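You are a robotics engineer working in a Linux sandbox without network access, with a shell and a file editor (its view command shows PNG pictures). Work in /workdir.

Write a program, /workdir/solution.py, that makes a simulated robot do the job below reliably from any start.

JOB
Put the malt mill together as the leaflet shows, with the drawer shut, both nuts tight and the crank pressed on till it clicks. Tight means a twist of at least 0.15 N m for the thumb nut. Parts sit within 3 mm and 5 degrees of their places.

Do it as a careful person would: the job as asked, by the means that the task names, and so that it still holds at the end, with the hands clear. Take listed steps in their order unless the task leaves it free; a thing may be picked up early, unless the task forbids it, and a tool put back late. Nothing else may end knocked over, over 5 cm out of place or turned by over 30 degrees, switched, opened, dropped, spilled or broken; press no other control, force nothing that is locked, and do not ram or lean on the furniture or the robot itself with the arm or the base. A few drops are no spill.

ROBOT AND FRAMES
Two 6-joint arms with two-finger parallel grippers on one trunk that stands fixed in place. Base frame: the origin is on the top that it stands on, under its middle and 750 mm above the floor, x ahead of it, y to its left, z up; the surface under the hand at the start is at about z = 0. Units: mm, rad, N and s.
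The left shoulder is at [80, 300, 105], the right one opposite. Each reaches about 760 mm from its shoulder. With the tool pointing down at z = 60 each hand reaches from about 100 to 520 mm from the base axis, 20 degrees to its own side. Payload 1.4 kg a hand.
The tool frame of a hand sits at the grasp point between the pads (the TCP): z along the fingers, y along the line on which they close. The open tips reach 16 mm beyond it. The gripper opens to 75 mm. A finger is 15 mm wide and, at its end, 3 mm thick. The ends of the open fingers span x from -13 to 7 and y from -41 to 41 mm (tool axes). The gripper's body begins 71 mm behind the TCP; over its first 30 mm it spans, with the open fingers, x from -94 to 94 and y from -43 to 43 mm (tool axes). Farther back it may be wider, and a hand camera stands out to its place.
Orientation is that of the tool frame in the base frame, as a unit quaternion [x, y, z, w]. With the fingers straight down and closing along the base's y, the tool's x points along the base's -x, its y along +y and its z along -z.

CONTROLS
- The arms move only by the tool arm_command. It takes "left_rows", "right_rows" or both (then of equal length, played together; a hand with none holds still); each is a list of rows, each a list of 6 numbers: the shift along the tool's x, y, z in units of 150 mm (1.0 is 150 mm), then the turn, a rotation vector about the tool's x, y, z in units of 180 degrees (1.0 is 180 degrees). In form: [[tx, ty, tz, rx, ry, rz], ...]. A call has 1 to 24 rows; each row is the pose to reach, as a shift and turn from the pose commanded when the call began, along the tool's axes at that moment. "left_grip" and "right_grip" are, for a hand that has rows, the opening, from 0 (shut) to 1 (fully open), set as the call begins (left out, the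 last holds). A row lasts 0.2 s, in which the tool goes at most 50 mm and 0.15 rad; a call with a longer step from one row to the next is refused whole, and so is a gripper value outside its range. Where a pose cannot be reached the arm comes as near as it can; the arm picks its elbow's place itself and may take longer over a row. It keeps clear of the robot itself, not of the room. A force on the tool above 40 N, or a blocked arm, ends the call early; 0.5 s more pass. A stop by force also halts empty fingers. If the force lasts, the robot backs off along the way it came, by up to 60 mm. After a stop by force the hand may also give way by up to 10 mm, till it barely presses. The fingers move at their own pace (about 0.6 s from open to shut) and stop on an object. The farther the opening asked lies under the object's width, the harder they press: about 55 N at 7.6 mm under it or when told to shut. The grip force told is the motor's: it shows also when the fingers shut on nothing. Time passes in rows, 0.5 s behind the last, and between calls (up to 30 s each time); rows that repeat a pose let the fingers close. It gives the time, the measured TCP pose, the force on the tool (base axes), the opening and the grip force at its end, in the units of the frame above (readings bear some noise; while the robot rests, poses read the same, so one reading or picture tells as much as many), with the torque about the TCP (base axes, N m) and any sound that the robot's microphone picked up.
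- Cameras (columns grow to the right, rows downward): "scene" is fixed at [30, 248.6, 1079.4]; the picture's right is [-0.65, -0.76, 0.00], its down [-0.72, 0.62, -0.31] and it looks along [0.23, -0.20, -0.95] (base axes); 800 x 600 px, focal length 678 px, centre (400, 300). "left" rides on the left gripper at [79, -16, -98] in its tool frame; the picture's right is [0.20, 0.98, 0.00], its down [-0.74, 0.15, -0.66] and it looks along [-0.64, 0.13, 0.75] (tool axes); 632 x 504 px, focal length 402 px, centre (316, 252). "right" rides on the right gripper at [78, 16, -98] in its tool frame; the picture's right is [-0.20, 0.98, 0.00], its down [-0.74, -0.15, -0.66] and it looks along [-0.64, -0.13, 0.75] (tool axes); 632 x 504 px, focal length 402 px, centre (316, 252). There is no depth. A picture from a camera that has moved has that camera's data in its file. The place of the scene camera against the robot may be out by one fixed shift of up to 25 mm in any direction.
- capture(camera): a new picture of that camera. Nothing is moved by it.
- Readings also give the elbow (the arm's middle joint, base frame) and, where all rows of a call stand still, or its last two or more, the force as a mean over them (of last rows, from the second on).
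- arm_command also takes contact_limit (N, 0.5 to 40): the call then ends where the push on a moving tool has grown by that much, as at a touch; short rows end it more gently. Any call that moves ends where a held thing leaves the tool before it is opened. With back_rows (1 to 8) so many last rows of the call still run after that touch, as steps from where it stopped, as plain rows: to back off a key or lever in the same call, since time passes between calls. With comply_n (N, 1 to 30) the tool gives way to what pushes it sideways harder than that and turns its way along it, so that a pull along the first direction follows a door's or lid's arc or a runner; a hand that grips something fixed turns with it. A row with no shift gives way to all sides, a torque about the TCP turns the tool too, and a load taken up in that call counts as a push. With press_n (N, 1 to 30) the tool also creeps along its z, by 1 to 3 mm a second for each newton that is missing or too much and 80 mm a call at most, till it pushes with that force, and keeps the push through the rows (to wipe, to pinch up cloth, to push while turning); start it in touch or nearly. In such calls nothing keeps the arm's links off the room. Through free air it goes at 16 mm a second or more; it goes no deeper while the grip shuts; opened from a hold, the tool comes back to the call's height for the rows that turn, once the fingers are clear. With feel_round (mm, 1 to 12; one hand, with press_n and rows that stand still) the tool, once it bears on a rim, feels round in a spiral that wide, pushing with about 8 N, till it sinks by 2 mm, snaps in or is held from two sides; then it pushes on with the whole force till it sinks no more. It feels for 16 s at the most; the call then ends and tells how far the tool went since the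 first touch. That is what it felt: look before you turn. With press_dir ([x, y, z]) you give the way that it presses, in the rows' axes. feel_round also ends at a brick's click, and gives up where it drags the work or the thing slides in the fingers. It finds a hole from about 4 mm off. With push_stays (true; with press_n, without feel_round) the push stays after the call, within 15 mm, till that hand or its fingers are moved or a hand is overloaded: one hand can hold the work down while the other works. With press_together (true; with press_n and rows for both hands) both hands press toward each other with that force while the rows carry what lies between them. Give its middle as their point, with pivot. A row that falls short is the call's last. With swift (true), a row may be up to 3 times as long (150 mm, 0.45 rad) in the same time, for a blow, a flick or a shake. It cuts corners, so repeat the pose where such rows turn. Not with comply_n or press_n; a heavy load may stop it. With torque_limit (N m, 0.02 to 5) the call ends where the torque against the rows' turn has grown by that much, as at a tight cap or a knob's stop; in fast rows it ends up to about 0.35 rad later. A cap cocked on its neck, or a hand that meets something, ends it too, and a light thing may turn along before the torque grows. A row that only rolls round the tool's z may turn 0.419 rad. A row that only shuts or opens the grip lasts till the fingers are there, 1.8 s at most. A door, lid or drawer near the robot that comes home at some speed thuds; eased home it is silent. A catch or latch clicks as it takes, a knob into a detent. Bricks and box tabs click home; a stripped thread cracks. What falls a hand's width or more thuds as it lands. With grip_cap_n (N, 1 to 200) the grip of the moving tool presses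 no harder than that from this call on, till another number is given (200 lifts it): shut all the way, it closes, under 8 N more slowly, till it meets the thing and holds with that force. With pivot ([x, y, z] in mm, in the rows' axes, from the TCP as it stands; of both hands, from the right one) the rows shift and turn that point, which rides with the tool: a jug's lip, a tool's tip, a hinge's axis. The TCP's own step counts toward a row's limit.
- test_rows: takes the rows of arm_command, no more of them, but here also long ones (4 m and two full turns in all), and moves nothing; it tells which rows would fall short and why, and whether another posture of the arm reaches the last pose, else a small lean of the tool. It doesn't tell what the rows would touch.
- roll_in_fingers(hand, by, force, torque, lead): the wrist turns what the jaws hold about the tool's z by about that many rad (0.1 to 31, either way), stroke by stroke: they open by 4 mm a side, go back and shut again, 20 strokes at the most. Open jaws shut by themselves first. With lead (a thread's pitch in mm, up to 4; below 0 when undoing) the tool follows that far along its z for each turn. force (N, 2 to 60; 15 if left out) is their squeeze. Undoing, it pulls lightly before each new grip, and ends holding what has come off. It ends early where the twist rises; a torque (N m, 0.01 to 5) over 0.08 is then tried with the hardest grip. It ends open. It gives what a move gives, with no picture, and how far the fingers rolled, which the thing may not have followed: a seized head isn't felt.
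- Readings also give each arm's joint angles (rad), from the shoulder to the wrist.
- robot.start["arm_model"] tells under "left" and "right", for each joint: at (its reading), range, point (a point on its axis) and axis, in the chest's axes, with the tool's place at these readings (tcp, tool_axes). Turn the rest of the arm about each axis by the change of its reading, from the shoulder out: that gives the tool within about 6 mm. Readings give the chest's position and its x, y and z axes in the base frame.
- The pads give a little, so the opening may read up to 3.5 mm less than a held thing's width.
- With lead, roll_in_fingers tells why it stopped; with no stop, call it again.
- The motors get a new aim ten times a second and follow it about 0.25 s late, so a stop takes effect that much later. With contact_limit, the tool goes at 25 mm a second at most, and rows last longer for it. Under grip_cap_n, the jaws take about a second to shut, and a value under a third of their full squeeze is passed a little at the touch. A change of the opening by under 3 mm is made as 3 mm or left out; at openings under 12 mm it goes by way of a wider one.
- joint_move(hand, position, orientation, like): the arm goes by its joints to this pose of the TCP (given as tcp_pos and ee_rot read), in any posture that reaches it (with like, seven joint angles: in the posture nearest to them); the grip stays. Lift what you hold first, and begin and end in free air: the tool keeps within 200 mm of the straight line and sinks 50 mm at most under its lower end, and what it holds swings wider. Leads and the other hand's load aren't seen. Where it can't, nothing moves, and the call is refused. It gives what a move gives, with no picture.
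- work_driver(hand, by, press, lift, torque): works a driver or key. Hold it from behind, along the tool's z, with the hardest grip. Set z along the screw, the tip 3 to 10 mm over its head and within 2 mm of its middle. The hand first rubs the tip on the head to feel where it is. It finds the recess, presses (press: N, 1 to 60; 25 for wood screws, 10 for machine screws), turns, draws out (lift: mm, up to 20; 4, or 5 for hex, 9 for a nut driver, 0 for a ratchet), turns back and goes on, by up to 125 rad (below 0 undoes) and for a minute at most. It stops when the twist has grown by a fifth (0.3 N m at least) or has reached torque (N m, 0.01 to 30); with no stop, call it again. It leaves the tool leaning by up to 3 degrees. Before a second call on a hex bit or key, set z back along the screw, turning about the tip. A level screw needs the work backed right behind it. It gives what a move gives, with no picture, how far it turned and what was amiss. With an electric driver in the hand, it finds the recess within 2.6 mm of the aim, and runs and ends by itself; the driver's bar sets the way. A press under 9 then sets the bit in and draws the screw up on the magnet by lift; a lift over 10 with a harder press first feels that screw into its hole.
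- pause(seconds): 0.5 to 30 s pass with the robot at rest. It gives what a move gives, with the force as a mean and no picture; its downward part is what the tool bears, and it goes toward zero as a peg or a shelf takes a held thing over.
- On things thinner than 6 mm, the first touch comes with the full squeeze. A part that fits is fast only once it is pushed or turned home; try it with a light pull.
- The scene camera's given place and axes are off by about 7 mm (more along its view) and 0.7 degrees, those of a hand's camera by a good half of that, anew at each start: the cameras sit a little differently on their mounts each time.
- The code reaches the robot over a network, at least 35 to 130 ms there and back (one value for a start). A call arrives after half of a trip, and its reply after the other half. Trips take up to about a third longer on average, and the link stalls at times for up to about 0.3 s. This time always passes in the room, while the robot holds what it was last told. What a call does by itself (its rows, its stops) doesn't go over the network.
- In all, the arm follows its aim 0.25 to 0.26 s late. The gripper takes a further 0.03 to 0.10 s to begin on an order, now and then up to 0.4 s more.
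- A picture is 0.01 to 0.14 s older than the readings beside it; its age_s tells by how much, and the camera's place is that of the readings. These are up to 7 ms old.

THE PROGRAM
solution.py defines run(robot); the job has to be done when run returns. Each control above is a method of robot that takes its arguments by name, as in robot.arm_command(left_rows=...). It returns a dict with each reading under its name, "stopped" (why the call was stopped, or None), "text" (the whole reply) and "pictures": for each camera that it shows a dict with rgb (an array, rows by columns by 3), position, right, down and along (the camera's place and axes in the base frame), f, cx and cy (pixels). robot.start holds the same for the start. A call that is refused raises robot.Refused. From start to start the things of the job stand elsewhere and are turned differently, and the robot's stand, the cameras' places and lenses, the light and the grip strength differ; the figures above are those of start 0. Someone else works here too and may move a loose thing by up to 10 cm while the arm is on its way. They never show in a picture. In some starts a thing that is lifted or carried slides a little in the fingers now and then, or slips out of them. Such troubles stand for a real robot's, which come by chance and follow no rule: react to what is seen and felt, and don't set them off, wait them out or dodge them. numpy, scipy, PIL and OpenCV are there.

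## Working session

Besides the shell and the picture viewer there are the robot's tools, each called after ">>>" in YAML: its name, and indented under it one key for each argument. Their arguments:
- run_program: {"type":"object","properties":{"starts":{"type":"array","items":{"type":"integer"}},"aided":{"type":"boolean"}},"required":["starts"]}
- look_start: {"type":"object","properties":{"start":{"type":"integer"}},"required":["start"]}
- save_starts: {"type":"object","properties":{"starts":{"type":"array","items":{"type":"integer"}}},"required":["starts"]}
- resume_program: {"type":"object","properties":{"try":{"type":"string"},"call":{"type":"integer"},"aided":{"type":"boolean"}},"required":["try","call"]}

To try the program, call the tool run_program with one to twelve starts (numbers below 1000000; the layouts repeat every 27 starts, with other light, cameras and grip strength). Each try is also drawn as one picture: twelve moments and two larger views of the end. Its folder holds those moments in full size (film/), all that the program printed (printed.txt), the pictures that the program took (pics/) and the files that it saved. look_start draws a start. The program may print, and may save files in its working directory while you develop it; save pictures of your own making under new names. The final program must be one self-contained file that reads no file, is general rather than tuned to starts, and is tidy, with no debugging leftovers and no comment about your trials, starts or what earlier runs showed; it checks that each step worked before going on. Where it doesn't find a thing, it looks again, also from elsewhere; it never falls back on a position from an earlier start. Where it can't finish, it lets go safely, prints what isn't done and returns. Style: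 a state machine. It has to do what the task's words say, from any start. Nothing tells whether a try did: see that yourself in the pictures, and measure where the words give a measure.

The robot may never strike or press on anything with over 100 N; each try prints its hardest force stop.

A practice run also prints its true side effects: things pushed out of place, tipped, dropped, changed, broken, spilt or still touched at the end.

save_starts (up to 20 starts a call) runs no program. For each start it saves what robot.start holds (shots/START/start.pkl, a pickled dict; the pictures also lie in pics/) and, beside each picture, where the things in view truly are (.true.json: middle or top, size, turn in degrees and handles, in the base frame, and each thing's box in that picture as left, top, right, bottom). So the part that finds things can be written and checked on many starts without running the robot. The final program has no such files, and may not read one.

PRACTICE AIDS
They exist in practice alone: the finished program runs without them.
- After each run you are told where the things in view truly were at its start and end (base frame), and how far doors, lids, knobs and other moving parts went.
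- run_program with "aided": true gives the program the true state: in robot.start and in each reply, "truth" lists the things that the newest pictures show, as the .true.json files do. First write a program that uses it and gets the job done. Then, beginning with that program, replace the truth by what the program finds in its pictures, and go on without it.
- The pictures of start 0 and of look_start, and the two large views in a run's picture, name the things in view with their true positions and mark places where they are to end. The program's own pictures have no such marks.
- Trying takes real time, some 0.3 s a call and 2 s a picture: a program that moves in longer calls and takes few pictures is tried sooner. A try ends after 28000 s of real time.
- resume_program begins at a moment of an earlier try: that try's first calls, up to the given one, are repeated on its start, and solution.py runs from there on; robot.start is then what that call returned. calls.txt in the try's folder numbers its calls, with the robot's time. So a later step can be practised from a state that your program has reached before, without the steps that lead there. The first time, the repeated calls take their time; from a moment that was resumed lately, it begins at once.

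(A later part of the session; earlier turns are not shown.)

```bash
cd /workdir; cat src/50_motion.py; cat src/70_grasps.py
```

```text
# --------------------------------------------------------------------------------------- motion

FAR = 40          # clearances beyond this are not worked out
FREE = 10         # the clearance kept in free air
JOINT_SPARE = 0.03


class Hand:
    """One arm with its gripper and camera."""

    def __init__(self, world, name):
        self.world, self.name, self.side = world, name, SIDES[name]
        self.model = ArmModel(world.belief, self.side, np.zeros(6))
        self.take_readings(world.robot.start)
        self.told_mount = inv(self.told_pose) @ told_camera(world.robot.start["pictures"][name])
        self.camera = Thing(world.belief, name + " camera", None, self.model, self.told_mount, spread((2.7, 2.7, 5), 0.3 * DEG))
        self.lens = Lens(world.robot.start["pictures"][name])
        self.load, self.pinch, self.spring = None, None, np.zeros(6)

    @property
    def pose(self):
        return self.model.pose

    @property
    def other(self):
        return next(hand for hand in self.world.hands if hand is not self)

    @property
    def lag(self):
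        """How far the TCP trails its aim."""
        return (links(self.side, self.model.q + self.spring)[-1] - links(self.side, self.model.q)[-1])[:3, 3]

    def take_readings(self, reply):
        self.told_pose = links(self.side, np.delete(reply[self.name + "_joint angles"], 2))[-1]
        self.told_pose[:3, 3] = reply[self.name + "_tcp_pos"]
        self.model.set_joints(joints_for(self.side, self.told_pose))
        self.opening = reply[self.name + "_gripper_width"]
        self.force = np.array(reply.get(self.name + "_mean force", reply[self.name + "_contact_force"]))
        self.torque = np.array(reply[self.name + "_ft_torque"])

    # ---- what is in the way

    def balls(self, q, opening=None):
        """Centres and radii of balls that cover the arm; those far from the fingertips have some to spare."""
        chain = self.model.links(q)
        hand = hand_balls(self.side, round(self.opening if opening is None else opening))
        arm = np.stack([apply(chain[link], np.array(point)) for link, point, _ in ARM_BALLS], -2)
        radii = np.r_[hand[:, 3] + np.clip(-0.06 * hand[:, 2], 0, 5), [radius + 5 for _, _, radius in ARM_BALLS]]
        return np.concatenate([apply(chain[-1], hand[:, :3]), arm], -2), radii

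    def clearance(self, q, opening=None, ignore=(), extra=()):
        """The least gap between the arm, at each of the postures q, and anything else."""
        centres, radii = self.balls(q, opening)
        solids = self.world.obstacles(ignore=[*ignore, self.load]) + list(extra)
        room = least_gap(centres, radii, solids)
        outer, upper = slice(0, -len(ARM_BALLS)), slice(-len(ARM_BALLS), 5 - len(ARM_BALLS))
        big = radii > 8
        room = np.minimum(room, least_gap(centres[:, outer], radii[outer], [(FIXTURES, np.eye(4))]))
        room = np.minimum(room, ball_gap(centres[:, outer][:, big[outer]], radii[outer][big[outer]], centres[:, upper], radii[upper]))
        if self.other not in ignore:
            theirs, their_radii = self.other.balls(self.other.model.q[None])
            mine, those = big | (np.arange(len(radii)) % 7 == 0), (their_radii > 8) | (np.arange(len(their_radii)) % 7 == 0)
            room = np.minimum(room, ball_gap(centres[:, mine], radii[mine], theirs[:, those], their_radii[those]) - 25)
        return room

    def load_clearance(self, q, ignore=()):
        if not self.load:
            return np.full(len(q), FAR)
        points = apply(self.model.tool(q) @ self.load.local, self.load.shape.skin)
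        solids = self.world.obstacles(ignore=[*ignore, self.load]) + [(FIXTURES, np.eye(4))]
        theirs, their_radii = self.other.balls(self.other.model.q[None])
        room = ball_gap(points[:, ::9], 0, theirs[:, their_radii > 8], their_radii[their_radii > 8])
        return np.minimum(room, least_gap(points, np.zeros(points.shape[1]), solids))

    def room(self, q):
        return np.minimum(self.clearance(q), self.load_clearance(q))

    def raised(self, q, height):
        """A posture near q that has the TCP about that much higher."""
        nudges = np.eye(6)[:3] * 0.01
        slope = (links(self.side, q + nudges)[-1] - links(self.side, q)[-1])[:, :3, 3]
        return q + np.linalg.solve(slope @ slope.T + 0.1 * np.eye(3), slope @ Z * height) @ nudges

    def route(self, goal):
        """Postures that lead to `goal` through free air: a straight way if there is one, else two random trees."""
        start = self.model.q
        ends = np.array([start, goal])
        end_room = np.minimum(self.room(ends) - 2.5, FREE)

        def free(a, b):
            steps = np.linspace(a, b, int(np.abs(b - a) @ (45, 45, 35, 25, 20, 12)) + 2)
            need = np.minimum(FREE, (end_room + 40 * norm(steps[:, None] - ends)).min(1))
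            return all((self.room(steps[k::3]) >= need[k::3]).all() for k in range(min(3, len(steps))))

        if free(start, goal):
            return [goal]
        trees = [[(start, None)], [(goal, None)]]
        for k in range(500):
            tree, other = trees[k % 2], trees[1 - k % 2]
            if k < 12 or k % 8 < 2:
                near = tree[-1]
                aim = self.raised(near[0], 30)
            else:
                aim = start + (goal - start) * RANDOM.uniform() + (0, -0.25, -0.1, -0.1, 0, 0) + RANDOM.normal(size=6) * (0.15 + k / 500)
                near = min(tree, key=lambda node: norm(node[0] - aim))
                aim = near[0] + (aim - near[0]) * min(1, RANDOM.uniform(0.1, 0.8) / norm(aim - near[0]))
            aim = np.clip(aim, JOINT_LOW + JOINT_SPARE, JOINT_HIGH - JOINT_SPARE)
            if not free(near[0], aim):
                continue
            tree.append((aim, near))
            meet = min(other, key=lambda node: norm(node[0] - aim))
            if free(aim, meet[0]):
                halves = [[], []]
                for half, node in zip(halves, (tree[-1], meet) if k % 2 == 0 else (meet, tree[-1])):
                    while node:
                        half.append(node[0])
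                        node = node[1]
                rest, way = halves[0][::-1] + halves[1], []
                while len(rest) > 1:
                    rest = rest[next((j for j in range(len(rest) - 1, 1, -1) if free(rest[0], rest[j])), 1):]
                    way.append(rest[0])
                return way
        raise Setback(f"the {self.name} arm finds no free way")

    # ---- moving

    def play(self, postures, springs=None, opening=None, **options):
        """Sends the postures as rows.  Returns whether they ran to their end.

        The soft joints trail their aim by `self.spring`.  Each posture is aimed beyond by as much,
        which makes up for it, or else by its own one of the `springs`.
        """
        aims = postures + (self.spring if springs is None else springs)
        for k in range(0, len(aims), 24):
            rows = log(inv(links(self.side, self.model.q + self.spring)[-1]) @ links(self.side, aims[k:k + 24])[-1])
            options[self.name + "_rows"] = (rows / np.repeat([150, PI], 3)).tolist()
            if opening is not None:
                options[self.name + "_grip"] = float(np.clip(opening / FULL_OPENING, 0, 1))
            try:
                stopped = self.world.hear(self.world.robot.arm_command(**options))["stopped"]
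            except self.world.robot.Refused as refusal:
                raise Setback(f"a move was refused: {refusal}")
            self.spring = (aims[k:k + 24][-1] - self.model.q) * (not stopped)
            if stopped:
                return False
        return True

    def follow(self, postures, pace=1.0, **options):
        """Moves through the postures, easing in and out; at pace 1 the tool goes 35 mm a row."""
        dense = np.vstack([np.linspace(a, b, int(norm(b - a) * 100) + 2) for a, b in itertools.pairwise([self.model.q, *postures])])
        tools = links(self.side, dense)[-1]
        far, turn = gap(tools[:-1], tools[1:])
        gone = np.r_[0, np.cumsum(np.maximum(far / 35, turn / 0.11) / pace)]
        rows = int(gone[-1] * 1.15 + 1.7)
        shares = np.arange(1, rows + 1) / rows
        marks = gone[-1] * (shares - 0.14 * np.sin(2 * PI * shares) / (2 * PI))
        return self.play(np.stack([np.interp(marks, gone, column) for column in dense.T], -1), **options)

    def exert(self, tools, force, torque=np.zeros(3)):
        """Moves through the true poses `tools`, after changing the push that it feels to this force and torque."""
        q, now = self.model.solve(tools), self.model.q
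        if joint_room(q).min() < -0.03:
            raise Setback(f"the {self.name} arm cannot reach along its line")
        self.spring = sprung(self.side, now, -self.force, -self.torque)
        springs = sprung(self.side, q, force, torque)
        extra = int(np.abs(springs[0] - self.spring).max() / 0.03)
        return self.play(np.vstack([np.tile(now, (extra, 1)), q]), np.vstack([np.linspace(self.spring, springs[0], extra + 1)[1:], springs]))

    def relax(self):
        """Takes back the push that it has built up."""
        springs = np.linspace(self.spring, 0, int(np.abs(self.spring).max() / 0.03) + 2)[1:]
        self.play(np.tile(self.model.q, (len(springs), 1)), springs)

    def travel(self, goal):
        """Goes through free air to the posture `goal`."""
        if joint_room(goal) < -0.01:
            raise Setback(f"the {self.name} arm cannot reach where it is to go")
        self.spring = np.zeros(6)
        done = self.follow(self.route(goal), 0.75 if self.load else 1.0)
        if done and np.abs(self.model.q - goal).max() > 3 * DEG:
            done = self.follow([goal], 0.5)
        if not done or np.abs(self.model.q - goal).max() > 5 * DEG:
            raise Setback(f"the {self.name} arm was held up on its way")

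    def line(self, target, speed=15, **options):
        """Takes the tool straight to the true pose `target`, at `speed` mm a row."""
        far, turn = gap(self.pose, target)
        postures = self.model.solve(between(self.pose, target, np.linspace(0, 1, int(far / 5 + turn / 0.03) + 2)[1:]))
        if joint_room(postures).min() < -0.01:
            raise Setback(f"the {self.name} arm cannot reach along its line")
        return self.follow(postures, speed / 35, **options)

    def settle(self, target, within=0.4, tries=4):
        """Corrects for the joints' lag till the tool rests at `target`."""
        for _ in range(tries):
            far, turn = gap(self.pose, target)
            if far + 40 * turn < within or not self.line(target):
                break

    def grip(self, opening, force=200):
        if abs(opening - self.opening) > 1.5:
            self.play(np.tile(self.model.q, (2, 1)), opening=opening, grip_cap_n=force)

    # ---- looking

    def snap(self):
        picture = self.world.robot.capture(camera=self.name)["pictures"][self.name]
        q = joints_for(self.side, told_camera(picture) @ inv(self.told_mount))
        self.model.set_joints(q)
        return View(self, picture["rgb"], q, self.opening)

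    def viewpoints(self, targets, distances, flattest, count):
        """Up to `count` free postures from which the camera looks at one of the targets."""
        n = 25 * count
        down = np.arccos(RANDOM.uniform(np.cos(flattest), 1, n))
        sight = apply(about(Z, RANDOM.uniform(0, 2 * PI, n)) @ about(Y, down), -Z)
        across = unit(np.cross(sight, RANDOM.normal(size=(n, 3))))
        eye = RANDOM.choice(targets, n) - sight * RANDOM.uniform(*distances, (n, 1))
        cameras = from_axes(across, np.cross(sight, across), sight, eye) @ about(X, RANDOM.uniform(-20, -8, n) * DEG)
        q = self.model.solve(cameras @ inv(self.camera.local))
        q = q[joint_room(q) > 0.08][:count]
        return q[self.room(q) > FREE + 8] if len(q) else q

    def shows(self, q, points, solids):
        """For each posture and point, whether the camera would see the point."""
        cameras = self.model.tool(q) @ self.camera.local
        free = self.lens.free_of([(gripper(round(self.opening)), inv(self.camera.local))])
        shown = self.lens.read(free, self.lens.pixels(apply(inv(cameras), points)))
        for row, eye in zip(shown, cameras[:, :3, 3]):
            for shape, T in solids:
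                near = np.nonzero(row & (norm(np.cross(unit(points - eye), apply(T, shape.middle) - eye)) < shape.radius))[0]
                if len(near):
                    row[near] = ~shape.hides(apply(inv(T), eye), apply(inv(T), points[near]))
        return shown


def least_gap(centres, radii, solids):
    """For each row of balls, the least gap to the table and to the solids, given as (shape, pose)."""
    room = np.minimum((centres[..., 2] - radii).min(-1), FAR)
    low, high = centres.min(1) - radii.max(), centres.max(1) + radii.max()
    for shape, T in solids:
        corners = apply(T, shape.corners)
        rows = np.nonzero(((low < corners.max(0) + FAR) & (high > corners.min(0) - FAR)).all(1))[0]
        local = apply(inv(T), centres[rows])
        beyond = np.maximum(shape.low - local, local - shape.high).max(-1) - radii
        row, ball = np.nonzero(beyond < room[rows, None])
        if len(row):
            np.minimum.at(room, rows[row], shape.heights(local[row, ball]).min(1) - radii[ball])
    return room


def ball_gap(centres, radii, others, other_radii):
    square = (centres ** 2).sum(-1)[..., None] + (others ** 2).sum(-1)[:, None] - 2 * centres @ np.swapaxes(others, 1, 2)
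    return (np.sqrt(np.maximum(square, 0)) - np.reshape(radii, (-1, 1)) - other_radii).min((1, 2))


# --------------------------------------------------------------------------------------- grasps

def back(distance):
    """A step backward along the tool's fingers."""
    return pose(np.multiply.outer(distance, -Z))


class Pinch:
    """One way to take a shape: at any of the points, closing along any of the axes on `width` mm.

    The fingers open by `spare` mm a side to come and by 2 mm a side to go.
    """

    def __init__(self, shape, points, axes, width, force, cost=0.0, spare=8, depths=(3, 8)):
        self.shape, self.points, self.axes, self.depths = shape, points, axes, depths
        self.width, self.force, self.cost = width, force, cost
        self.wide, self.loose, self.shut = width + 2 * spare, max(width + 4, 12), width - 2

    def tools(self):
        """The tool's poses in the shape's axes at which only the pads touch it."""
        tools = []
        for point, axis, sign in itertools.product(self.points, self.axes, (1, -1)):
            first = unit(np.cross(axis, Y if abs(axis[2]) > 0.9 else Z))
            turned = from_axes(np.cross(sign * axis, first), sign * axis, first, point) @ about(Y, np.arange(0, 360, 7.5) * DEG)
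            tools += [turned @ back(depth) for depth in self.depths]
        tools = np.concatenate(tools)
        for opening, distance, need in ((self.width + 1.5, 0, 0.2), (self.loose, 12, 1), (self.wide, 0, 2), (self.wide, 25, 2)):
            for side in SIDES.values():
                balls = hand_balls(side, round(opening))
                centres = apply(tools @ back(distance), balls[:, :3])
                tools = tools[least_gap(centres + 1000 * Z, balls[:, 3], [(self.shape, pose(1000 * Z))]) > need]
        return tools


class Poke:
    """One way to push a shape: with the tips of the shut fingers on the point, along `way`."""
    wide = loose = shut = 0
    STAND_OFF = 6

    def __init__(self, shape, point, way):
        fingers = SIGHTS[SIGHTS @ way > 0.2]
        first = unit(np.cross(fingers, (1, 2, 3)))
        tools = (from_axes(first, np.cross(fingers, first), fingers, point)[:, None] @ about(Z, np.arange(12) * PI / 6)).reshape(-1, 4, 4)
        tips = apply(tools, hand_balls(1, 0)[:12, :3]) - point - 16 * tools[:, None, :3, 2]
        first_tip = tips[np.arange(len(tips)), (tips @ way).argmax(1)]
        tools = pose(-0.5 * first_tip - (0.5 * first_tip @ way + self.STAND_OFF)[:, None] * way) @ tools @ back(16)
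        balls = hand_balls(1, 0)
        room = least_gap(apply(tools, balls[:, :3]) + 1000 * Z, balls[:, 3], [(shape, pose(1000 * Z))])
        self.tools = tools[room > self.STAND_OFF - 0.5]
        self.cost = 2 * (1 - self.tools[:, :3, 2] @ way)


POKES = {DRAWER: [Poke(DRAWER, np.array([0, -81.3, 27.1]), Y)], CRANK: [Poke(CRANK, 20 * X, -X)]}
PINCHES = {
    FRAME: [Pinch(FRAME, [(x, y, 68) for x in range(-24, 25, 6) for y in (-45.5, 45.5)], [Y], 30, 200, spare=6, depths=[7])],
    DRAWER: [Pinch(DRAWER, [(x, -54.2, 44) for x in (-15, 0, 15)], [Y], 7.9, 200, depths=[3]),
             Pinch(DRAWER, [(x, y, 41) for x in (-67.7, 67.7) for y in (-35, -20)], [X], 4.8, 200, 0.3, depths=[3])],
    **{shape: [Pinch(shape, [(x, 0, 0)], apply(about(X, np.arange(-2, 3) * PI / 12), Y), 31.8, 200, abs(x) / 30, spare=6, depths=(7, 11))
               for x in (-14, 0, 14)]
       for shape in (SHORT_ROLLER, DRIVE_ROLLER)},
    CAP: [Pinch(CAP, [(0, y, 6) for y in (-12, 12)], [X], 22, 200, depths=(8, 11, 13)),
          Pinch(CAP, [(0, y, 6) for y in (-30, 30)], [X], 22, 200, 0.5, depths=(8, 11, 13)),
          Pinch(CAP, [(0, y, 6) for y in (-34, 34)], [Z], 12.1, 200, 1.0, spare=6, depths=(6, 10)),
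          Pinch(CAP, [(0, 0, -11)], [Y], 43, 200, 1.0, spare=6, depths=(9, 12))],
    NUT: [Pinch(NUT, [(0, 0, 2.4)], apply(about(Z, np.arange(12) * PI / 12), X), 21, 200, depths=(8, 11))],
    CRANK: [Pinch(CRANK, [(16.3, 0, -24)], [X], 6.6, 200, spare=5, depths=(7, 10)),
            Pinch(CRANK, [(16.3, 0, -40)], [X], 6.6, 200, 0.5, spare=5, depths=(7, 10)),
            Pinch(CRANK, [(42, 0, -73.2)], [Z], 22, 200, 1.5)],
    HOPPER: [Pinch(HOPPER, [(x, y, 134) for x in (-58.3, 58.3) for y in (-15, 0, 15)], [X], 3.3, 200, depths=[7]),
             Pinch(HOPPER, [(x, y, 134) for x in (-15, 0, 15) for y in (-58.3, 58.3)], [Y], 3.3, 200, depths=[7])],
    LID: [Pinch(LID, [(0, 0, 28.5)], apply(about(Z, np.arange(12) * PI / 12), X), 22.8, 200, depths=(5, 9))],
}


class Seat:
    """Where a thing is to go: any of the `poses` on `base` (None for the table), at their costs.

    It comes in straight from the shift `way`, and may be let go short of home by any of `shorts` mm.
    `detours` are further poses, in its own axes at home, through which the hand must be able to take it.
    """

    def __init__(self, base, poses, way, shorts=(0,), costs=0, detours=()):
        self.base, self.poses, self.shorts = base, np.reshape(poses, (-1, 4, 4)), np.array(shorts, float)
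        self.length, self.out = norm(np.array(way, float)), unit(np.array(way, float))
        self.costs, self.detours = np.broadcast_to(costs, len(self.poses)), np.reshape(detours, (-1, 4, 4))

    @property
    def way_in(self):
        return -(self.base.pose[:3, :3] @ self.out if self.base else self.out)

    def along(self, homes, distances):
        """The thing's poses on the table when it is that far from home."""
        poses = pose(np.multiply.outer(distances, self.out)) @ homes
        return self.base.pose @ poses if self.base else poses


Move = collections.namedtuple("Move", "cost hand pinch grasp home short")
NO_MOVE = Move(np.inf, *[None] * 5)
APPROACH, LIFT, RETREAT = 50, 35, 30
REGRASP_COST = 3


def cheapest(moves):
    return min(moves, key=lambda move: move.cost, default=NO_MOVE)


def strain(hand, tools):
    """A cost for each row of tool poses, from their lean and the joints' room, and the postures."""
    q = hand.model.solve(tools)
    room = joint_room(q).min(-1)
    lean = np.arccos(np.clip(-tools[..., 0, 2, 2], -1, 1))
    reach = np.maximum(norm(tools[..., 0, :2, 3] - LINK_ENDS[0, :2] * (1, hand.side)) - 350, 0)
    return np.where(room > JOINT_SPARE, 0.6 * lean ** 2 + reach / 300 + 0.06 / np.maximum(room, JOINT_SPARE), np.inf), q


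def crowding(hand, q, opening, ignore, need):
    """A cost for each row of postures, from how near the hand comes to other things."""
    room = hand.clearance(q.reshape(-1, 6), opening, [*ignore, hand.other]).reshape(q.shape[:-1]).min(-1)
    return np.where(room > need, 2 / np.clip(room, 0.8, 8), np.inf)


def approach_path(tools):
    return np.stack([tools, tools @ back(15), tools @ back(APPROACH), pose(LIFT * Z) @ tools], -3)


def pick_costs(hand, thing, pinch, tools, need=1.2):
    """What it costs to take the thing with the tool at each of these poses."""
    costs, q = strain(hand, approach_path(tools))
    for postures, opening in ((q[:, :3], pinch.wide), (q[:, :1], pinch.shut)):
        rows = np.isfinite(costs)
        if rows.any():
            costs[rows] += crowding(hand, postures[rows], opening, [thing], need) / 2
    return costs


def placings(hand, thing, pinch, grasps, costs, seat, slack=0.0, need=0.8):
    """For each grasp, which costs `costs` to begin with, the cheapest Move that ends at the seat.

    Moves that would cost `slack` more than the best one are passed over.
    """
    homes, shorts = (a.ravel() for a in np.meshgrid(np.arange(len(seat.poses)), seat.shorts))
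    distances = shorts[:, None] + np.outer(seat.length - shorts, [0, 0.25, 0.6, 1])
    path = np.concatenate([seat.along(seat.poses[homes, None], distances), seat.along(seat.poses[homes, None], 0) @ seat.detours], 1)
    fixed = seat.costs[homes] + 4 * (shorts - shorts.min()) / seat.length
    if seat.base:
        points = apply(path, thing.shape.skin[::3]).reshape(len(path), -1, 3)
        fixed[least_gap(points, np.zeros(points.shape[1]), hand.world.obstacles([thing, hand.world.frame])) < 0] = np.inf
    tools = path @ grasps[:, None, None]
    more, q = strain(hand, np.concatenate([tools, tools[:, :, :1] @ back(RETREAT)], 2))
    least = costs[:, None] + more + fixed
    order = np.argsort(least, axis=None)[:min(np.isfinite(least).sum(), 2400)]
    total = np.full(least.shape, np.inf)
    for k in range(0, len(order), 80):
        g, t = np.unravel_index(order[k:k + 80], least.shape)
        if least[g[0], t[0]] + 0.5 > total.min() + slack:
            break
        total[g, t] = least[g, t] + (crowding(hand, q[g, t], pinch.loose, [thing], need) + crowding(hand, q[g, t, :1], pinch.shut, [thing], need)) / 2
    return [Move(row[t], hand, pinch, grasp, seat.poses[homes[t]], shorts[t]) for row, t, grasp in zip(total, total.argmin(1), grasps)]


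def plan(hands, thing, seat, ways=PINCHES):
    """The cheapest way to take the thing to the seat in one grasp; its cost is inf if there is none."""
    best = NO_MOVE
    for pinch, hand in itertools.product(ways[thing.shape], hands):
        costs = pick_costs(hand, thing, pinch, thing.pose @ pinch.tools) + pinch.cost
        rows = costs < best.cost - 0.5
        if rows.any():
            best = cheapest([best, *placings(hand, thing, pinch, pinch.tools[rows], costs[rows], seat)])
    return best


def plan_held(hand, seat):
    """The cheapest way to the seat for what the hand holds."""
    return placings(hand, hand.load, hand.pinch, inv(hand.load.local)[None], np.zeros(1), seat, need=-0.7)[0]


def stopovers(hands, thing, rests, seat):
    """A seat of poses at which to put the thing down, each costed by the rest of the way from there, in one or two more grasps.

    `rests` has a row of poses for each side that the thing can lie on.
    """
    taking, placing = [], []
    for pinch, hand in itertools.product(PINCHES[thing.shape], hands):
        balls = hand_balls(hand.side, round(pinch.wide))
        costs = np.full((*rests.shape[:2], len(pinch.tools)), np.inf)
        for poses, table in zip(rests, costs):
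            lying = pose(-apply(poses[0], thing.shape.corners)[:, 2].min() * Z) @ poses[0]
            room = least_gap(apply(lying @ pinch.tools, balls[:, :3]), balls[:, 3], [])
            table[:, room > 1.5] = strain(hand, approach_path(poses[:, None] @ pinch.tools[room > 1.5]))[0] + 2 / np.minimum(room[room > 1.5], 8)
        rows = np.isfinite(costs).any((0, 1))
        if rows.any():
            taking.append(costs[..., rows].reshape(-1, rows.sum()) + pinch.cost)
            placing += [move.cost for move in placings(hand, thing, pinch, pinch.tools[rows], np.zeros(rows.sum()), seat, slack=2)]
    taking = np.hstack(taking)
    direct = (taking + placing).min(1)
    onward = np.minimum(direct, (taking + (taking + direct[:, None]).min(0)).min(1) + REGRASP_COST)
    return Seat(None, rests, 25 * Z, costs=np.minimum(onward, 50) + REGRASP_COST)
```

```bash
cd /workdir; cat src/60_world.py; cat src/30_belief.py
```

```text
# ---------------------------------------------------------------------------------------- world

UNEXPLORED = Shape([box((100, 700), (-650, 650), (0, 70), PAPER), box((160, 700), (-220, 220), (0, 160), PAPER),
                    box((250, 700), (-420, 420), (0, 160), PAPER),
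                    hull([(x, y, z) for x, z in ((440, 0), (570, 275), (800, 275), (800, 0)) for y in (-420, 420)], PAPER)], step=100)
TABLE_SPOTS = np.array([(x, y, 20) for x in range(140, 541, 40) for y in range(-600, 601, 40)], float)
TABLE_LOW, TABLE_HIGH = (100, -600), (560, 600)
FLATNESS = np.diag([0, 0, 1 / 0.3, 1 / (0.05 * DEG), 1 / (0.05 * DEG), 0]) ** 2
GOOD_FIT, SURE_FIT = 0.3, 0.45
TRACE = None
SURPRISE = 40     # a match farther than this from the belief (chi squared) is taken for a false one
NUDGED, SLID = spread(4, 5 * DEG), spread((4, 4, 0), (0, 0, 4 * DEG))
PARKED = np.array([-0.25, -0.45, 1.45, 1.25, PI / 2, 0])
MODEL_DOUBT = spread(0.25, 0.15 * DEG)


class World:
    """The robot and all it knows of the things on the table."""

    def __init__(self, robot):
        self.robot, self.belief = robot, Belief()
        self.hands = [Hand(self, name) for name in SIDES]
        self.things = []
        self.frame, self.leaflet = self.add("frame", FRAME), self.add("leaflet", LEAFLET)
        self.drawer, self.lid, self.hopper = self.add("drawer", DRAWER), self.add("lid", LID), self.add("hopper", HOPPER)
        self.boards = [self.add("roller board", ROLLER_BOARD), self.add("hopper board", HOPPER_BOARD)]
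        self.rollers = [self.add("drive roller", DRIVE_ROLLER), self.add("short roller", SHORT_ROLLER)]
        self.crank = self.add("crank", CRANK)
        self.caps = [self.add(f"cap {k}", CAP) for k in (1, 2)]
        self.nuts = [self.add(f"nut {k}", NUT) for k in (1, 2)]
        self.standing = [self.frame, *self.boards]
        self.explored = False

    def add(self, name, shape):
        self.things.append(Thing(self.belief, name, shape))
        return self.things[-1]

    def hear(self, reply):
        for hand in self.hands:
            hand.take_readings(reply)
        for hand in self.hands:
            thing = hand.load
            if thing and hand.opening < 0.4 * hand.pinch.width:
                hand.load = None
                thing.lose()
                raise Setback(f"the {thing.name} slipped out of the fingers")
        return reply

    def solids(self, but=None):
        return [(thing.shape, thing.pose) for thing in self.things if thing.known and thing is not but]

    def obstacles(self, ignore=()):
        """The solids of all things but the ignored ones and what rides on them."""
        known = [(thing.shape, thing.pose) for thing in self.things
                 if thing.known and not any(other and thing.rides_on(other) for other in ignore)]
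        return known if self.explored else known + [(UNEXPLORED, np.eye(4))]

    def match(self, views, shape, guess, J, solids, shift=0):
        """Fits a shape near the guess, whose doubt is that of J @ the belief's errors."""
        cov = shape.moves @ (self.belief.cov(J) + MODEL_DOUBT + shift) @ shape.moves
        to_middle = adjoint(pose(-apply(guess, shape.middle)) @ guess)
        loose = to_middle @ cov @ to_middle.T
        slack = np.sqrt(np.diag(loose) @ np.repeat([1, shape.radius ** 2 / 3], 3))
        starts = [guess] if slack < 2.5 else search(shape, guess[None], loose, views, 0.4 * slack, keep=1 + int(slack > 10))
        fit = max((Fit(shape, start, guess, cov, views, solids, MODEL_DOUBT) for start in starts), key=lambda fit: fit.quality)
        fit.slack, fit.off = slack, log(inv(guess) @ fit.pose)
        if fit.amount:
            off = log(inv(guess) @ fit.pose)
            if off @ np.linalg.solve(cov + np.linalg.inv(fit.information + np.linalg.inv(spread(100, 1))), off) > SURPRISE:
                fit.quality = 0
        return fit

    def take_in(self, fit, guess, J):
        self.belief.learn(J, fit.information, fit.pull + fit.information @ log(inv(guess) @ fit.pose))

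    def measure(self, view, thing, least=GOOD_FIT, shift=None):
        """Matches the thing to the view, where it is believed to be or else within `shift` (a covariance) of that.

        A good match goes into the belief.
        """
        view.hand.model.set_joints(view.q)
        view.place()
        J = thing.seen_from(view.hand.camera)[1]
        solids = self.solids(but=thing) + view.intruders
        fit = self.match([view], thing.shape, thing.pose, J, solids)
        if shift is not None and fit.quality < SURE_FIT:
            wider = self.match([view], thing.shape, thing.pose, J, solids, shift)
            if wider.quality > max(fit.quality + 0.1, least) and wider.amount > 8 + 0.55 * thing.shape.radius:
                thing.doubt(shift)
                fit = wider
        fit.good = fit.quality > least and fit.amount > 12
        if fit.good:
            self.take_in(fit, thing.pose, J)
            view.place()
        if TRACE: TRACE(view, thing, fit)
        return fit

    def look(self, hand, *things, shift=None):
        """Takes a picture and measures the things in it, which may have been nudged; returns those that were made out."""
        view = hand.snap()
        view.intruders = [(gripper(round(hand.other.opening)), hand.other.pose)]
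        usual = [SLID if thing in self.standing else NUDGED for thing in things]
        return [thing for thing, nudge in zip(things, usual) if self.measure(view, thing, shift=nudge if shift is None else shift).good]

    def candidates(self, thing, views, low, high, loose=None):
        """The best fits of a thing that lies loose between the table's points `low` and `high`."""
        shape, step, solids = thing.shape, 3 + 0.16 * thing.shape.radius, self.solids(but=thing)
        places = np.array(list(itertools.product(*(np.arange(a, b + step, step) for a, b in zip(low, high)), [0 if thing in self.standing else 7])))
        for view in views:
            view.overlook([(other, T) for other, T in solids if other.materials[0] != BOARD])
        seeds = []
        for up in shape.ups:
            rests = shape.resting(up, 1.3 * step)
            hearts = places + apply(rests[0], shape.pieces[0].mean(0))
            hints = sum(view.colour_scores(shape.materials[0], hearts, step / 2) for view in views)
            chosen = np.argsort(-hints)[:min(2000, 20000 // len(rests) // len(shape.ups))]
            seeds.append((pose(places[chosen, None]) @ rests).reshape(-1, 4, 4))
        if loose is None:
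            lift, tip = (2, 0.01) if thing in self.standing else (8, min(0.2, 14 / shape.radius))
            loose = spread((step, step, lift), (tip, tip, step / shape.radius))

        def best_fits(starts):
            fits = [rough_fit(shape, T, views, solids) for T in starts if not sunk(shape, T, solids)]
            return sorted(fits, key=lambda fit: -fit.merit)

        fits = best_fits(search(shape, np.concatenate(seeds), loose, views, 0.55 * step, keep=5))
        if fits and shape.spin is None:
            middle = apply(fits[0].pose, shape.middle)
            turned = pose(middle) @ QUARTER_TURNS[1:] @ pose(-middle) @ fits[0].pose
            fits += best_fits([search(shape, T[None], loose / 4, views, 0.2 * step)[0] for T in turned])
        return sorted(fits, key=lambda fit: -fit.merit)

    def adopt(self, thing, fit):
        """Takes the fit as the thing's pose, which is then only as sure as the camera that saw it best."""
        view = fit.views[0]
        view.hand.model.set_joints(view.q)
        thing.put(inv(view.camera) @ fit.pose, spread(1.5, 1.5 / thing.shape.radius), view.hand.camera)
        self.leave(thing)

    def leave(self, thing):
        """From now on the thing stays where it is on the table; if it is one that stands flat, that is a measurement."""
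        before = self.belief.P
        for _ in range(3 if thing in self.standing else 0):
            self.belief.P = before.copy()
            flat = levelled(pose((0, 0, -thing.pose[2, 3])) @ thing.pose)
            self.belief.learn(thing.jacobian(), FLATNESS, FLATNESS @ log(inv(thing.pose) @ flat))
        thing.attach(None)

    def find(self, thing, views, low=TABLE_LOW, high=TABLE_HIGH):
        thing.put(None, 0)
        fits = self.candidates(thing, views, low, high); thing.merits = [round(f.merit, 2) for f in fits[:3]]
        if fits and fits[0].merit > (0.25 if thing.shape.radius < 100 else 0.12):
            self.adopt(thing, fits[0])
        return thing.known

    def find_rollers(self, views):
        """The short roller's model fits both; the drive roller is the one on which the long shaft fits best."""
        drive, short = self.rollers
        drive.put(None, 0)
        drive.shape = SHORT_ROLLER
        found = self.find(short, views) and self.find(drive, views)
        drive.shape = DRIVE_ROLLER
        if not found:
            for roller in self.rollers:
                roller.put(None, 0)
            return
        others = [(shape, T) for shape, T in self.solids() if shape.spin is not X]
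        plain = [rough_fit(SHORT_ROLLER, roller.pose, views, others) for roller in self.rollers]
        long = [(rough_fit(DRIVE_ROLLER, plain[k].pose @ turn, views, others), k) for k in (0, 1) for turn in HALF_TURN]
        fit, k = max(long, key=lambda option: option[0].quality / max(plain[option[1]].quality, 0.1))
        self.adopt(drive, fit)
        self.adopt(short, plain[1 - k])

    def share_seen(self, view, thing):
        return view.unhidden(apply(thing.pose, thing.shape.spots[::8]), view.blockers([])).mean()

    def calibrate(self, views, things, rounds):
        """Measures the things in all views, the clearest matches first; each round is (least share in sight, least quality)."""
        done = []
        for share, least in rounds:
            for view, thing in itertools.product(views, things):
                if thing.known and (view, thing) not in done and self.share_seen(view, thing) > share:
                    if self.measure(view, thing, least).good:
                        done.append((view, thing))
        for view in views:
            view.place()
        return done

    def first_sight(self, views):
        """Finds the frame while the arms are still far from calibrated, in whichever single view shows it best."""
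        middle = TABLE_SPOTS[np.abs(TABLE_SPOTS[:, 1]) < 250] + 80 * Z
        best = sorted(views, key=lambda view: -np.maximum(view.colour_scores(GREEN, middle, 6), 0).sum())[:4]
        fits = [fit for view in best for fit in self.candidates(self.frame, [view], (200, -260), (500, 260), spread(20, (0.06, 0.06, 0.15)))]
        fit = max(fits, key=lambda fit: fit.merit * min(fit.amount, 200), default=None)
        if fit and fit.quality > 0.35:
            self.adopt(self.frame, fit)
        return self.frame.known

    def face_frame(self, views):
        """The frame looks much the same from behind; this settles which side is its front."""
        front, back = (rough_fit(FRAME, T, views, self.solids(but=self.frame)) for T in self.frame.pose @ HALF_TURN)
        if back.quality > front.quality:
            self.frame.relabel(HALF_TURN[1])
        return abs(back.quality - front.quality)

    def learn_mount(self, views):
        """The open fingers, the same in all of a camera's pictures, show how it sits."""
        hand = views[0].hand
        J = -adjoint(hand.camera.local) @ np.eye(len(self.belief.P))[hand.camera.at]
        fit = self.match([View(hand, view.rgb, hand.model.q, None) for view in views], OPEN_FINGERS, hand.pose, J, [])
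        if fit.quality > GOOD_FIT / 2:
            self.take_in(fit, hand.pose, J)
        return fit

    def rise(self, hand):
        """Lifts the fingertips straight up from where they start, leaning the tool only as far as the reach asks."""
        start = hand.pose
        lean = unit(np.cross(start[:3, 3] - LINK_ENDS[0] * (1, hand.side, 1), Z))
        postures = []
        for height in np.linspace(start[2, 3], 230, 8)[1:]:
            tools = pose(np.r_[start[:2, 3], height], np.multiply.outer(np.arange(0, 60) * DEG, lean)) @ pose(-start[:3, 3]) @ start
            q = hand.model.solve(tools)
            postures.append(q[np.argmax(joint_room(q) > 0.08)])
        hand.follow(postures, 0.6)

    def tour(self, hand, spots, count, earlier=(), distances=(250, 480)):
        """Takes `count` pictures that, with the earlier ones, show the spots several times, from near and from above."""
        def worth_of(cameras):
            sight = spots - cameras[..., None, :3, 3]
            return np.clip(-400 * sight[..., 2] / norm(sight) ** 2, 0, 1) ** 2

        wanted, stops = np.ones(len(spots)), []
        for view in earlier:
            wanted *= 1 - 0.7 * worth_of(view.camera) * view.unhidden(spots, view.blockers(self.solids()))
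        q = hand.viewpoints(RANDOM.choice(spots, 200, p=wanted / wanted.sum()), distances, 50 * DEG, 500)
        worth = worth_of(hand.model.tool(q) @ hand.camera.local) * hand.shows(q, spots, self.solids())
        for _ in range(count if len(q) else 0):
            best = np.argmax(worth @ wanted)
            stops.append(q[best])
            wanted *= 1 - 0.7 * worth[best]
            worth *= np.minimum(norm(q - q[best]), 1)[:, None]
        views = []
        while stops:
            hand.travel(stops.pop(np.argmin(norm(np.array(stops) - hand.model.q))))
            views.append(hand.snap())
        return views

    def relocate(self, thing):
        """Searches for a thing round where it was last, then farther and farther off."""
        thing.lose()
        views = []
        for reach, count in ((130, 3), (260, 4), (1200, 8)):
            spots = TABLE_SPOTS[norm(TABLE_SPOTS[:, :2] - thing.last_spot[:2]) < reach + thing.shape.radius / 2]
            fresh = []
            for hand in self.hands:
                own = spots[spots[:, 1] * hand.side > -130]
                if not hand.load and len(own) > 0.5 * len(spots):
                    self.park(hand.other)
                    hand.grip(FULL_OPENING)
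                    fresh += self.tour(hand, own, count, views + fresh, (200 + thing.shape.radius, 330 + thing.shape.radius))
            self.calibrate(fresh, self.standing, [(0.2, 0.35)])
            views += fresh
            if fresh and self.find(thing, views, spots[:, :2].min(0) - 20, spots[:, :2].max(0) + 20):
                return
        raise Setback(f"the {thing.name} is not found")

    def observe(self, hand, things, spot, avoid=(), away_from=()):
        """Brings the free hand's camera to where it sees the spot best, across the given lines of sight, and measures the things.

        `avoid` are postures that the other arm is about to take.
        """
        hand.grip(FULL_OPENING)
        q, avoid = hand.viewpoints([spot], (150, 330), 70 * DEG, 600), np.array([hand.other.model.q, *avoid])
        if not len(q):
            return []
        theirs, radii = hand.other.balls(avoid)
        theirs, radii = theirs[:, radii > 8].reshape(1, -1, 3), np.tile(radii[radii > 8], len(avoid))
        mine, my_radii = hand.balls(q)
        q = q[ball_gap(mine[:, ::3], my_radii[::3], theirs, radii) > 50]
        if not len(q):
            return []
        solids = self.solids() + [(gripper(round(hand.other.opening)), hand.other.pose)]
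        sight = spot - (hand.model.tool(q) @ hand.camera.local)[:, :3, 3]
        worth = np.min([norm(np.cross(unit(sight), line)) for line in away_from] + [np.ones(len(q))], 0) / norm(sight)
        for thing in things:
            points = apply(thing.pose, thing.shape.spots + 1.5 * thing.shape.spot_faces)
            nearest = np.argsort(norm(points - spot))
            worth *= np.sqrt(hand.shows(q, points[nearest[:120:4]], solids).mean(1) * hand.shows(q, points[nearest[::16]], solids).mean(1))
        worth *= np.exp(-0.1 * norm(q - hand.model.q))
        hand.travel(q[worth.argmax()])
        return self.look(hand, *things)

    def park(self, hand):
        if norm(hand.model.q - PARKED) > 0.1:
            hand.travel(PARKED)


def sunk(shape, T, solids):
    """Whether a shape at T would be deep in the table or in one of the solids."""
    points = apply(T, shape.spots[::4] - shape.spot_faces[::4])
    inside = np.any([other.heights(apply(inv(at), points)).min(1) < 0 for other, at in solids], 0)
    return np.mean(inside | (points[:, 2] < -4)) > 0.35


def rough_fit(shape, T, views, solids):
    return Fit(shape, T, T, spread(3, 3 / shape.radius), views, solids, spread(1.2, 0.3 * DEG))


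# --------------------------------------------------------------------------------------- belief

class Belief:
    """A Kalman filter over the errors of all that is estimated; each item owns a slice of it."""

    def __init__(self):
        self.items, self.P = [], np.zeros((0, 0))

    def add(self, item, cov):
        item.belief, item.at = self, slice(len(self.P), len(self.P) + len(cov))
        self.items.append(item)
        self.P = np.pad(self.P, (0, len(cov)))
        self.P[item.at, item.at] = cov

    def cov(self, J):
        return J @ self.P @ J.T

    def learn(self, J, information, pull):
        """Takes in a measurement of J @ error, given as information matrix and vector."""
        PJ = self.P @ J.T
        gain = PJ @ np.linalg.inv(np.eye(len(J)) + information @ J @ PJ)
        self.P -= gain @ information @ PJ.T
        self.P = (self.P + self.P.T) / 2
        change = gain @ pull
        for item in self.items:
            item.correct(change[item.at])

    def restate(self, at, J, noise=0):
        """The error in slice `at` becomes J @ error, plus fresh noise."""
        self.P[at] = J @ self.P
        self.P[:, at] = self.P @ J.T
        self.P[at, at] += noise


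class Thing:
    """A rigid thing with a pose on its parent: an arm's tool, another thing, or None for the table."""

    def __init__(self, belief, name, shape, parent=None, local=None, cov=np.zeros((6, 6))):
        self.name, self.shape, self.parent, self.local = name, shape, parent, local
        self.last_spot = np.array([300.0, 0, 0])
        belief.add(self, cov)

    @property
    def known(self):
        return self.local is not None and (not isinstance(self.parent, Thing) or self.parent.known)

    @property
    def pose(self):
        return self.parent.pose @ self.local if self.parent else self.local

    @property
    def middle(self):
        return apply(self.pose, self.shape.middle)

    def rides_on(self, other):
        return self is other or self.parent is other or isinstance(self.parent, Thing) and self.parent.rides_on(other)

    def correct(self, change):
        if self.local is not None:
            self.local = self.local @ exp(change)

    def jacobian(self):
        J = np.eye(len(self.belief.P))[self.at]
        return J + adjoint(inv(self.local)) @ self.parent.jacobian() if self.parent else J

    def seen_from(self, other):
        """This thing's pose in the other's axes, and how that depends on the filter's errors."""
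        T = inv(other.pose) @ self.pose
        return T, self.jacobian() - adjoint(inv(T)) @ other.jacobian()

    def attach(self, parent, noise=0):
        """From now on it moves with `parent`."""
        local, J = self.seen_from(parent) if parent else (self.pose, self.jacobian())
        self.parent, self.local = parent, local
        self.belief.restate(self.at, J, noise)

    def put(self, local, cov, parent=None):
        """Forgets all about it but this."""
        self.parent, self.local = parent, local
        self.belief.restate(self.at, np.zeros((6, len(self.belief.P))), cov)

    def lose(self):
        """It is not where it was believed to be."""
        if self.known:
            self.last_spot = self.middle
        self.put(None, 0)

    @contextlib.contextmanager
    def supposed(self, local):
        """For planning: lets it be somewhere else for a while."""
        actual, self.local = self.local, local
        try:
            yield
        finally:
            self.local = actual

    def relabel(self, turn):
        """Gives the thing, which has not moved, axes that are turned by `turn`."""
        self.local = self.local @ turn
        self.belief.restate(self.at, adjoint(inv(turn)) @ np.eye(len(self.belief.P))[self.at])

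    def doubt(self, cov):
        self.belief.P[self.at, self.at] += cov


class ArmModel:
    """Where an arm's tool truly is, given its joint readings.

    Its errors: joint offsets (6), give of joints 2 to 5 under weight (4), the foot's shift and tilt
    (5), a small rest (6) that holds only near the present posture, and the gears' play (6), which
    changes with every move.
    """
    GIVE = np.array([0.08, 0.2, 0.3, 0.9]) * DEG
    DOUBT = np.r_[np.array([1, 1, 1.5, 3, 3, 3]) * DEG, np.array([0.06, 0.12, 0.3, 0.5]) * DEG, 10, 10, 5, 0.7 * DEG, 0.7 * DEG]
    REST = np.array([0.7, 0.7, 0.7, 0.2 * DEG, 0.2 * DEG, 0.2 * DEG, *np.array([0.11, 0.03, 0.03, 0.06, 0.12, 0.12]) * DEG])

    def __init__(self, belief, side, q):
        self.side, self.q = side, q
        self.errors = np.r_[np.zeros(6), self.GIVE, np.zeros(17)]
        belief.add(self, np.diag(np.r_[self.DOUBT, self.REST] ** 2))

    def correct(self, change):
        self.errors = self.errors + change

    def set_joints(self, q):
        keep = np.exp(-norm(q - self.q) / np.repeat([0.8, 0.02], 6))
        rest = slice(self.at.stop - 12, self.at.stop)
        self.belief.restate(rest, keep[:, None] * np.eye(len(self.belief.P))[rest], np.diag(self.REST ** 2 * (1 - keep ** 2)))
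        self.errors[15:] *= keep
        self.q = q

    def _foot(self):
        pivot = LINK_ENDS[0] * (1, self.side, 1)
        return pose(pivot + self.errors[10:13], np.r_[self.errors[13:15], 0]) @ pose(-pivot)

    def _bend(self, q):
        return self.errors[:6] + self.errors[21:] + np.r_[0, self.errors[6:10], 0] * gravity_torques(self.side, q)

    def links(self, q):
        foot = self._foot()
        chain = [foot @ T for T in links(self.side, q + self._bend(q))]
        return chain[:-1] + [chain[-1] @ exp(self.errors[15:21])]

    def tool(self, q):
        return self.links(q)[-1]

    @property
    def pose(self):
        return self.tool(self.q)

    def solve(self, T):
        """The joint readings at which the tool is truly at T."""
        q = joints_for(self.side, inv(self._foot()) @ T @ exp(-self.errors[15:21]))
        return q - self._bend(np.nan_to_num(q) - self.errors[:6])

    def jacobian(self):
        chain = self.links(self.q)
        in_tool = [adjoint(inv(chain[-1]) @ T) for T in chain[:6] + [pose(chain[0][:3, 3])]]
        joints = np.array([A[:, 3:] @ axis for A, axis in zip(in_tool, joint_axes(self.side))]).T
        J = np.zeros((6, len(self.belief.P)))
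        J[:, self.at] = np.hstack([joints, (joints * gravity_torques(self.side, self.q))[:, 1:5], in_tool[6][:, :5], np.eye(6), joints])
        return J
```

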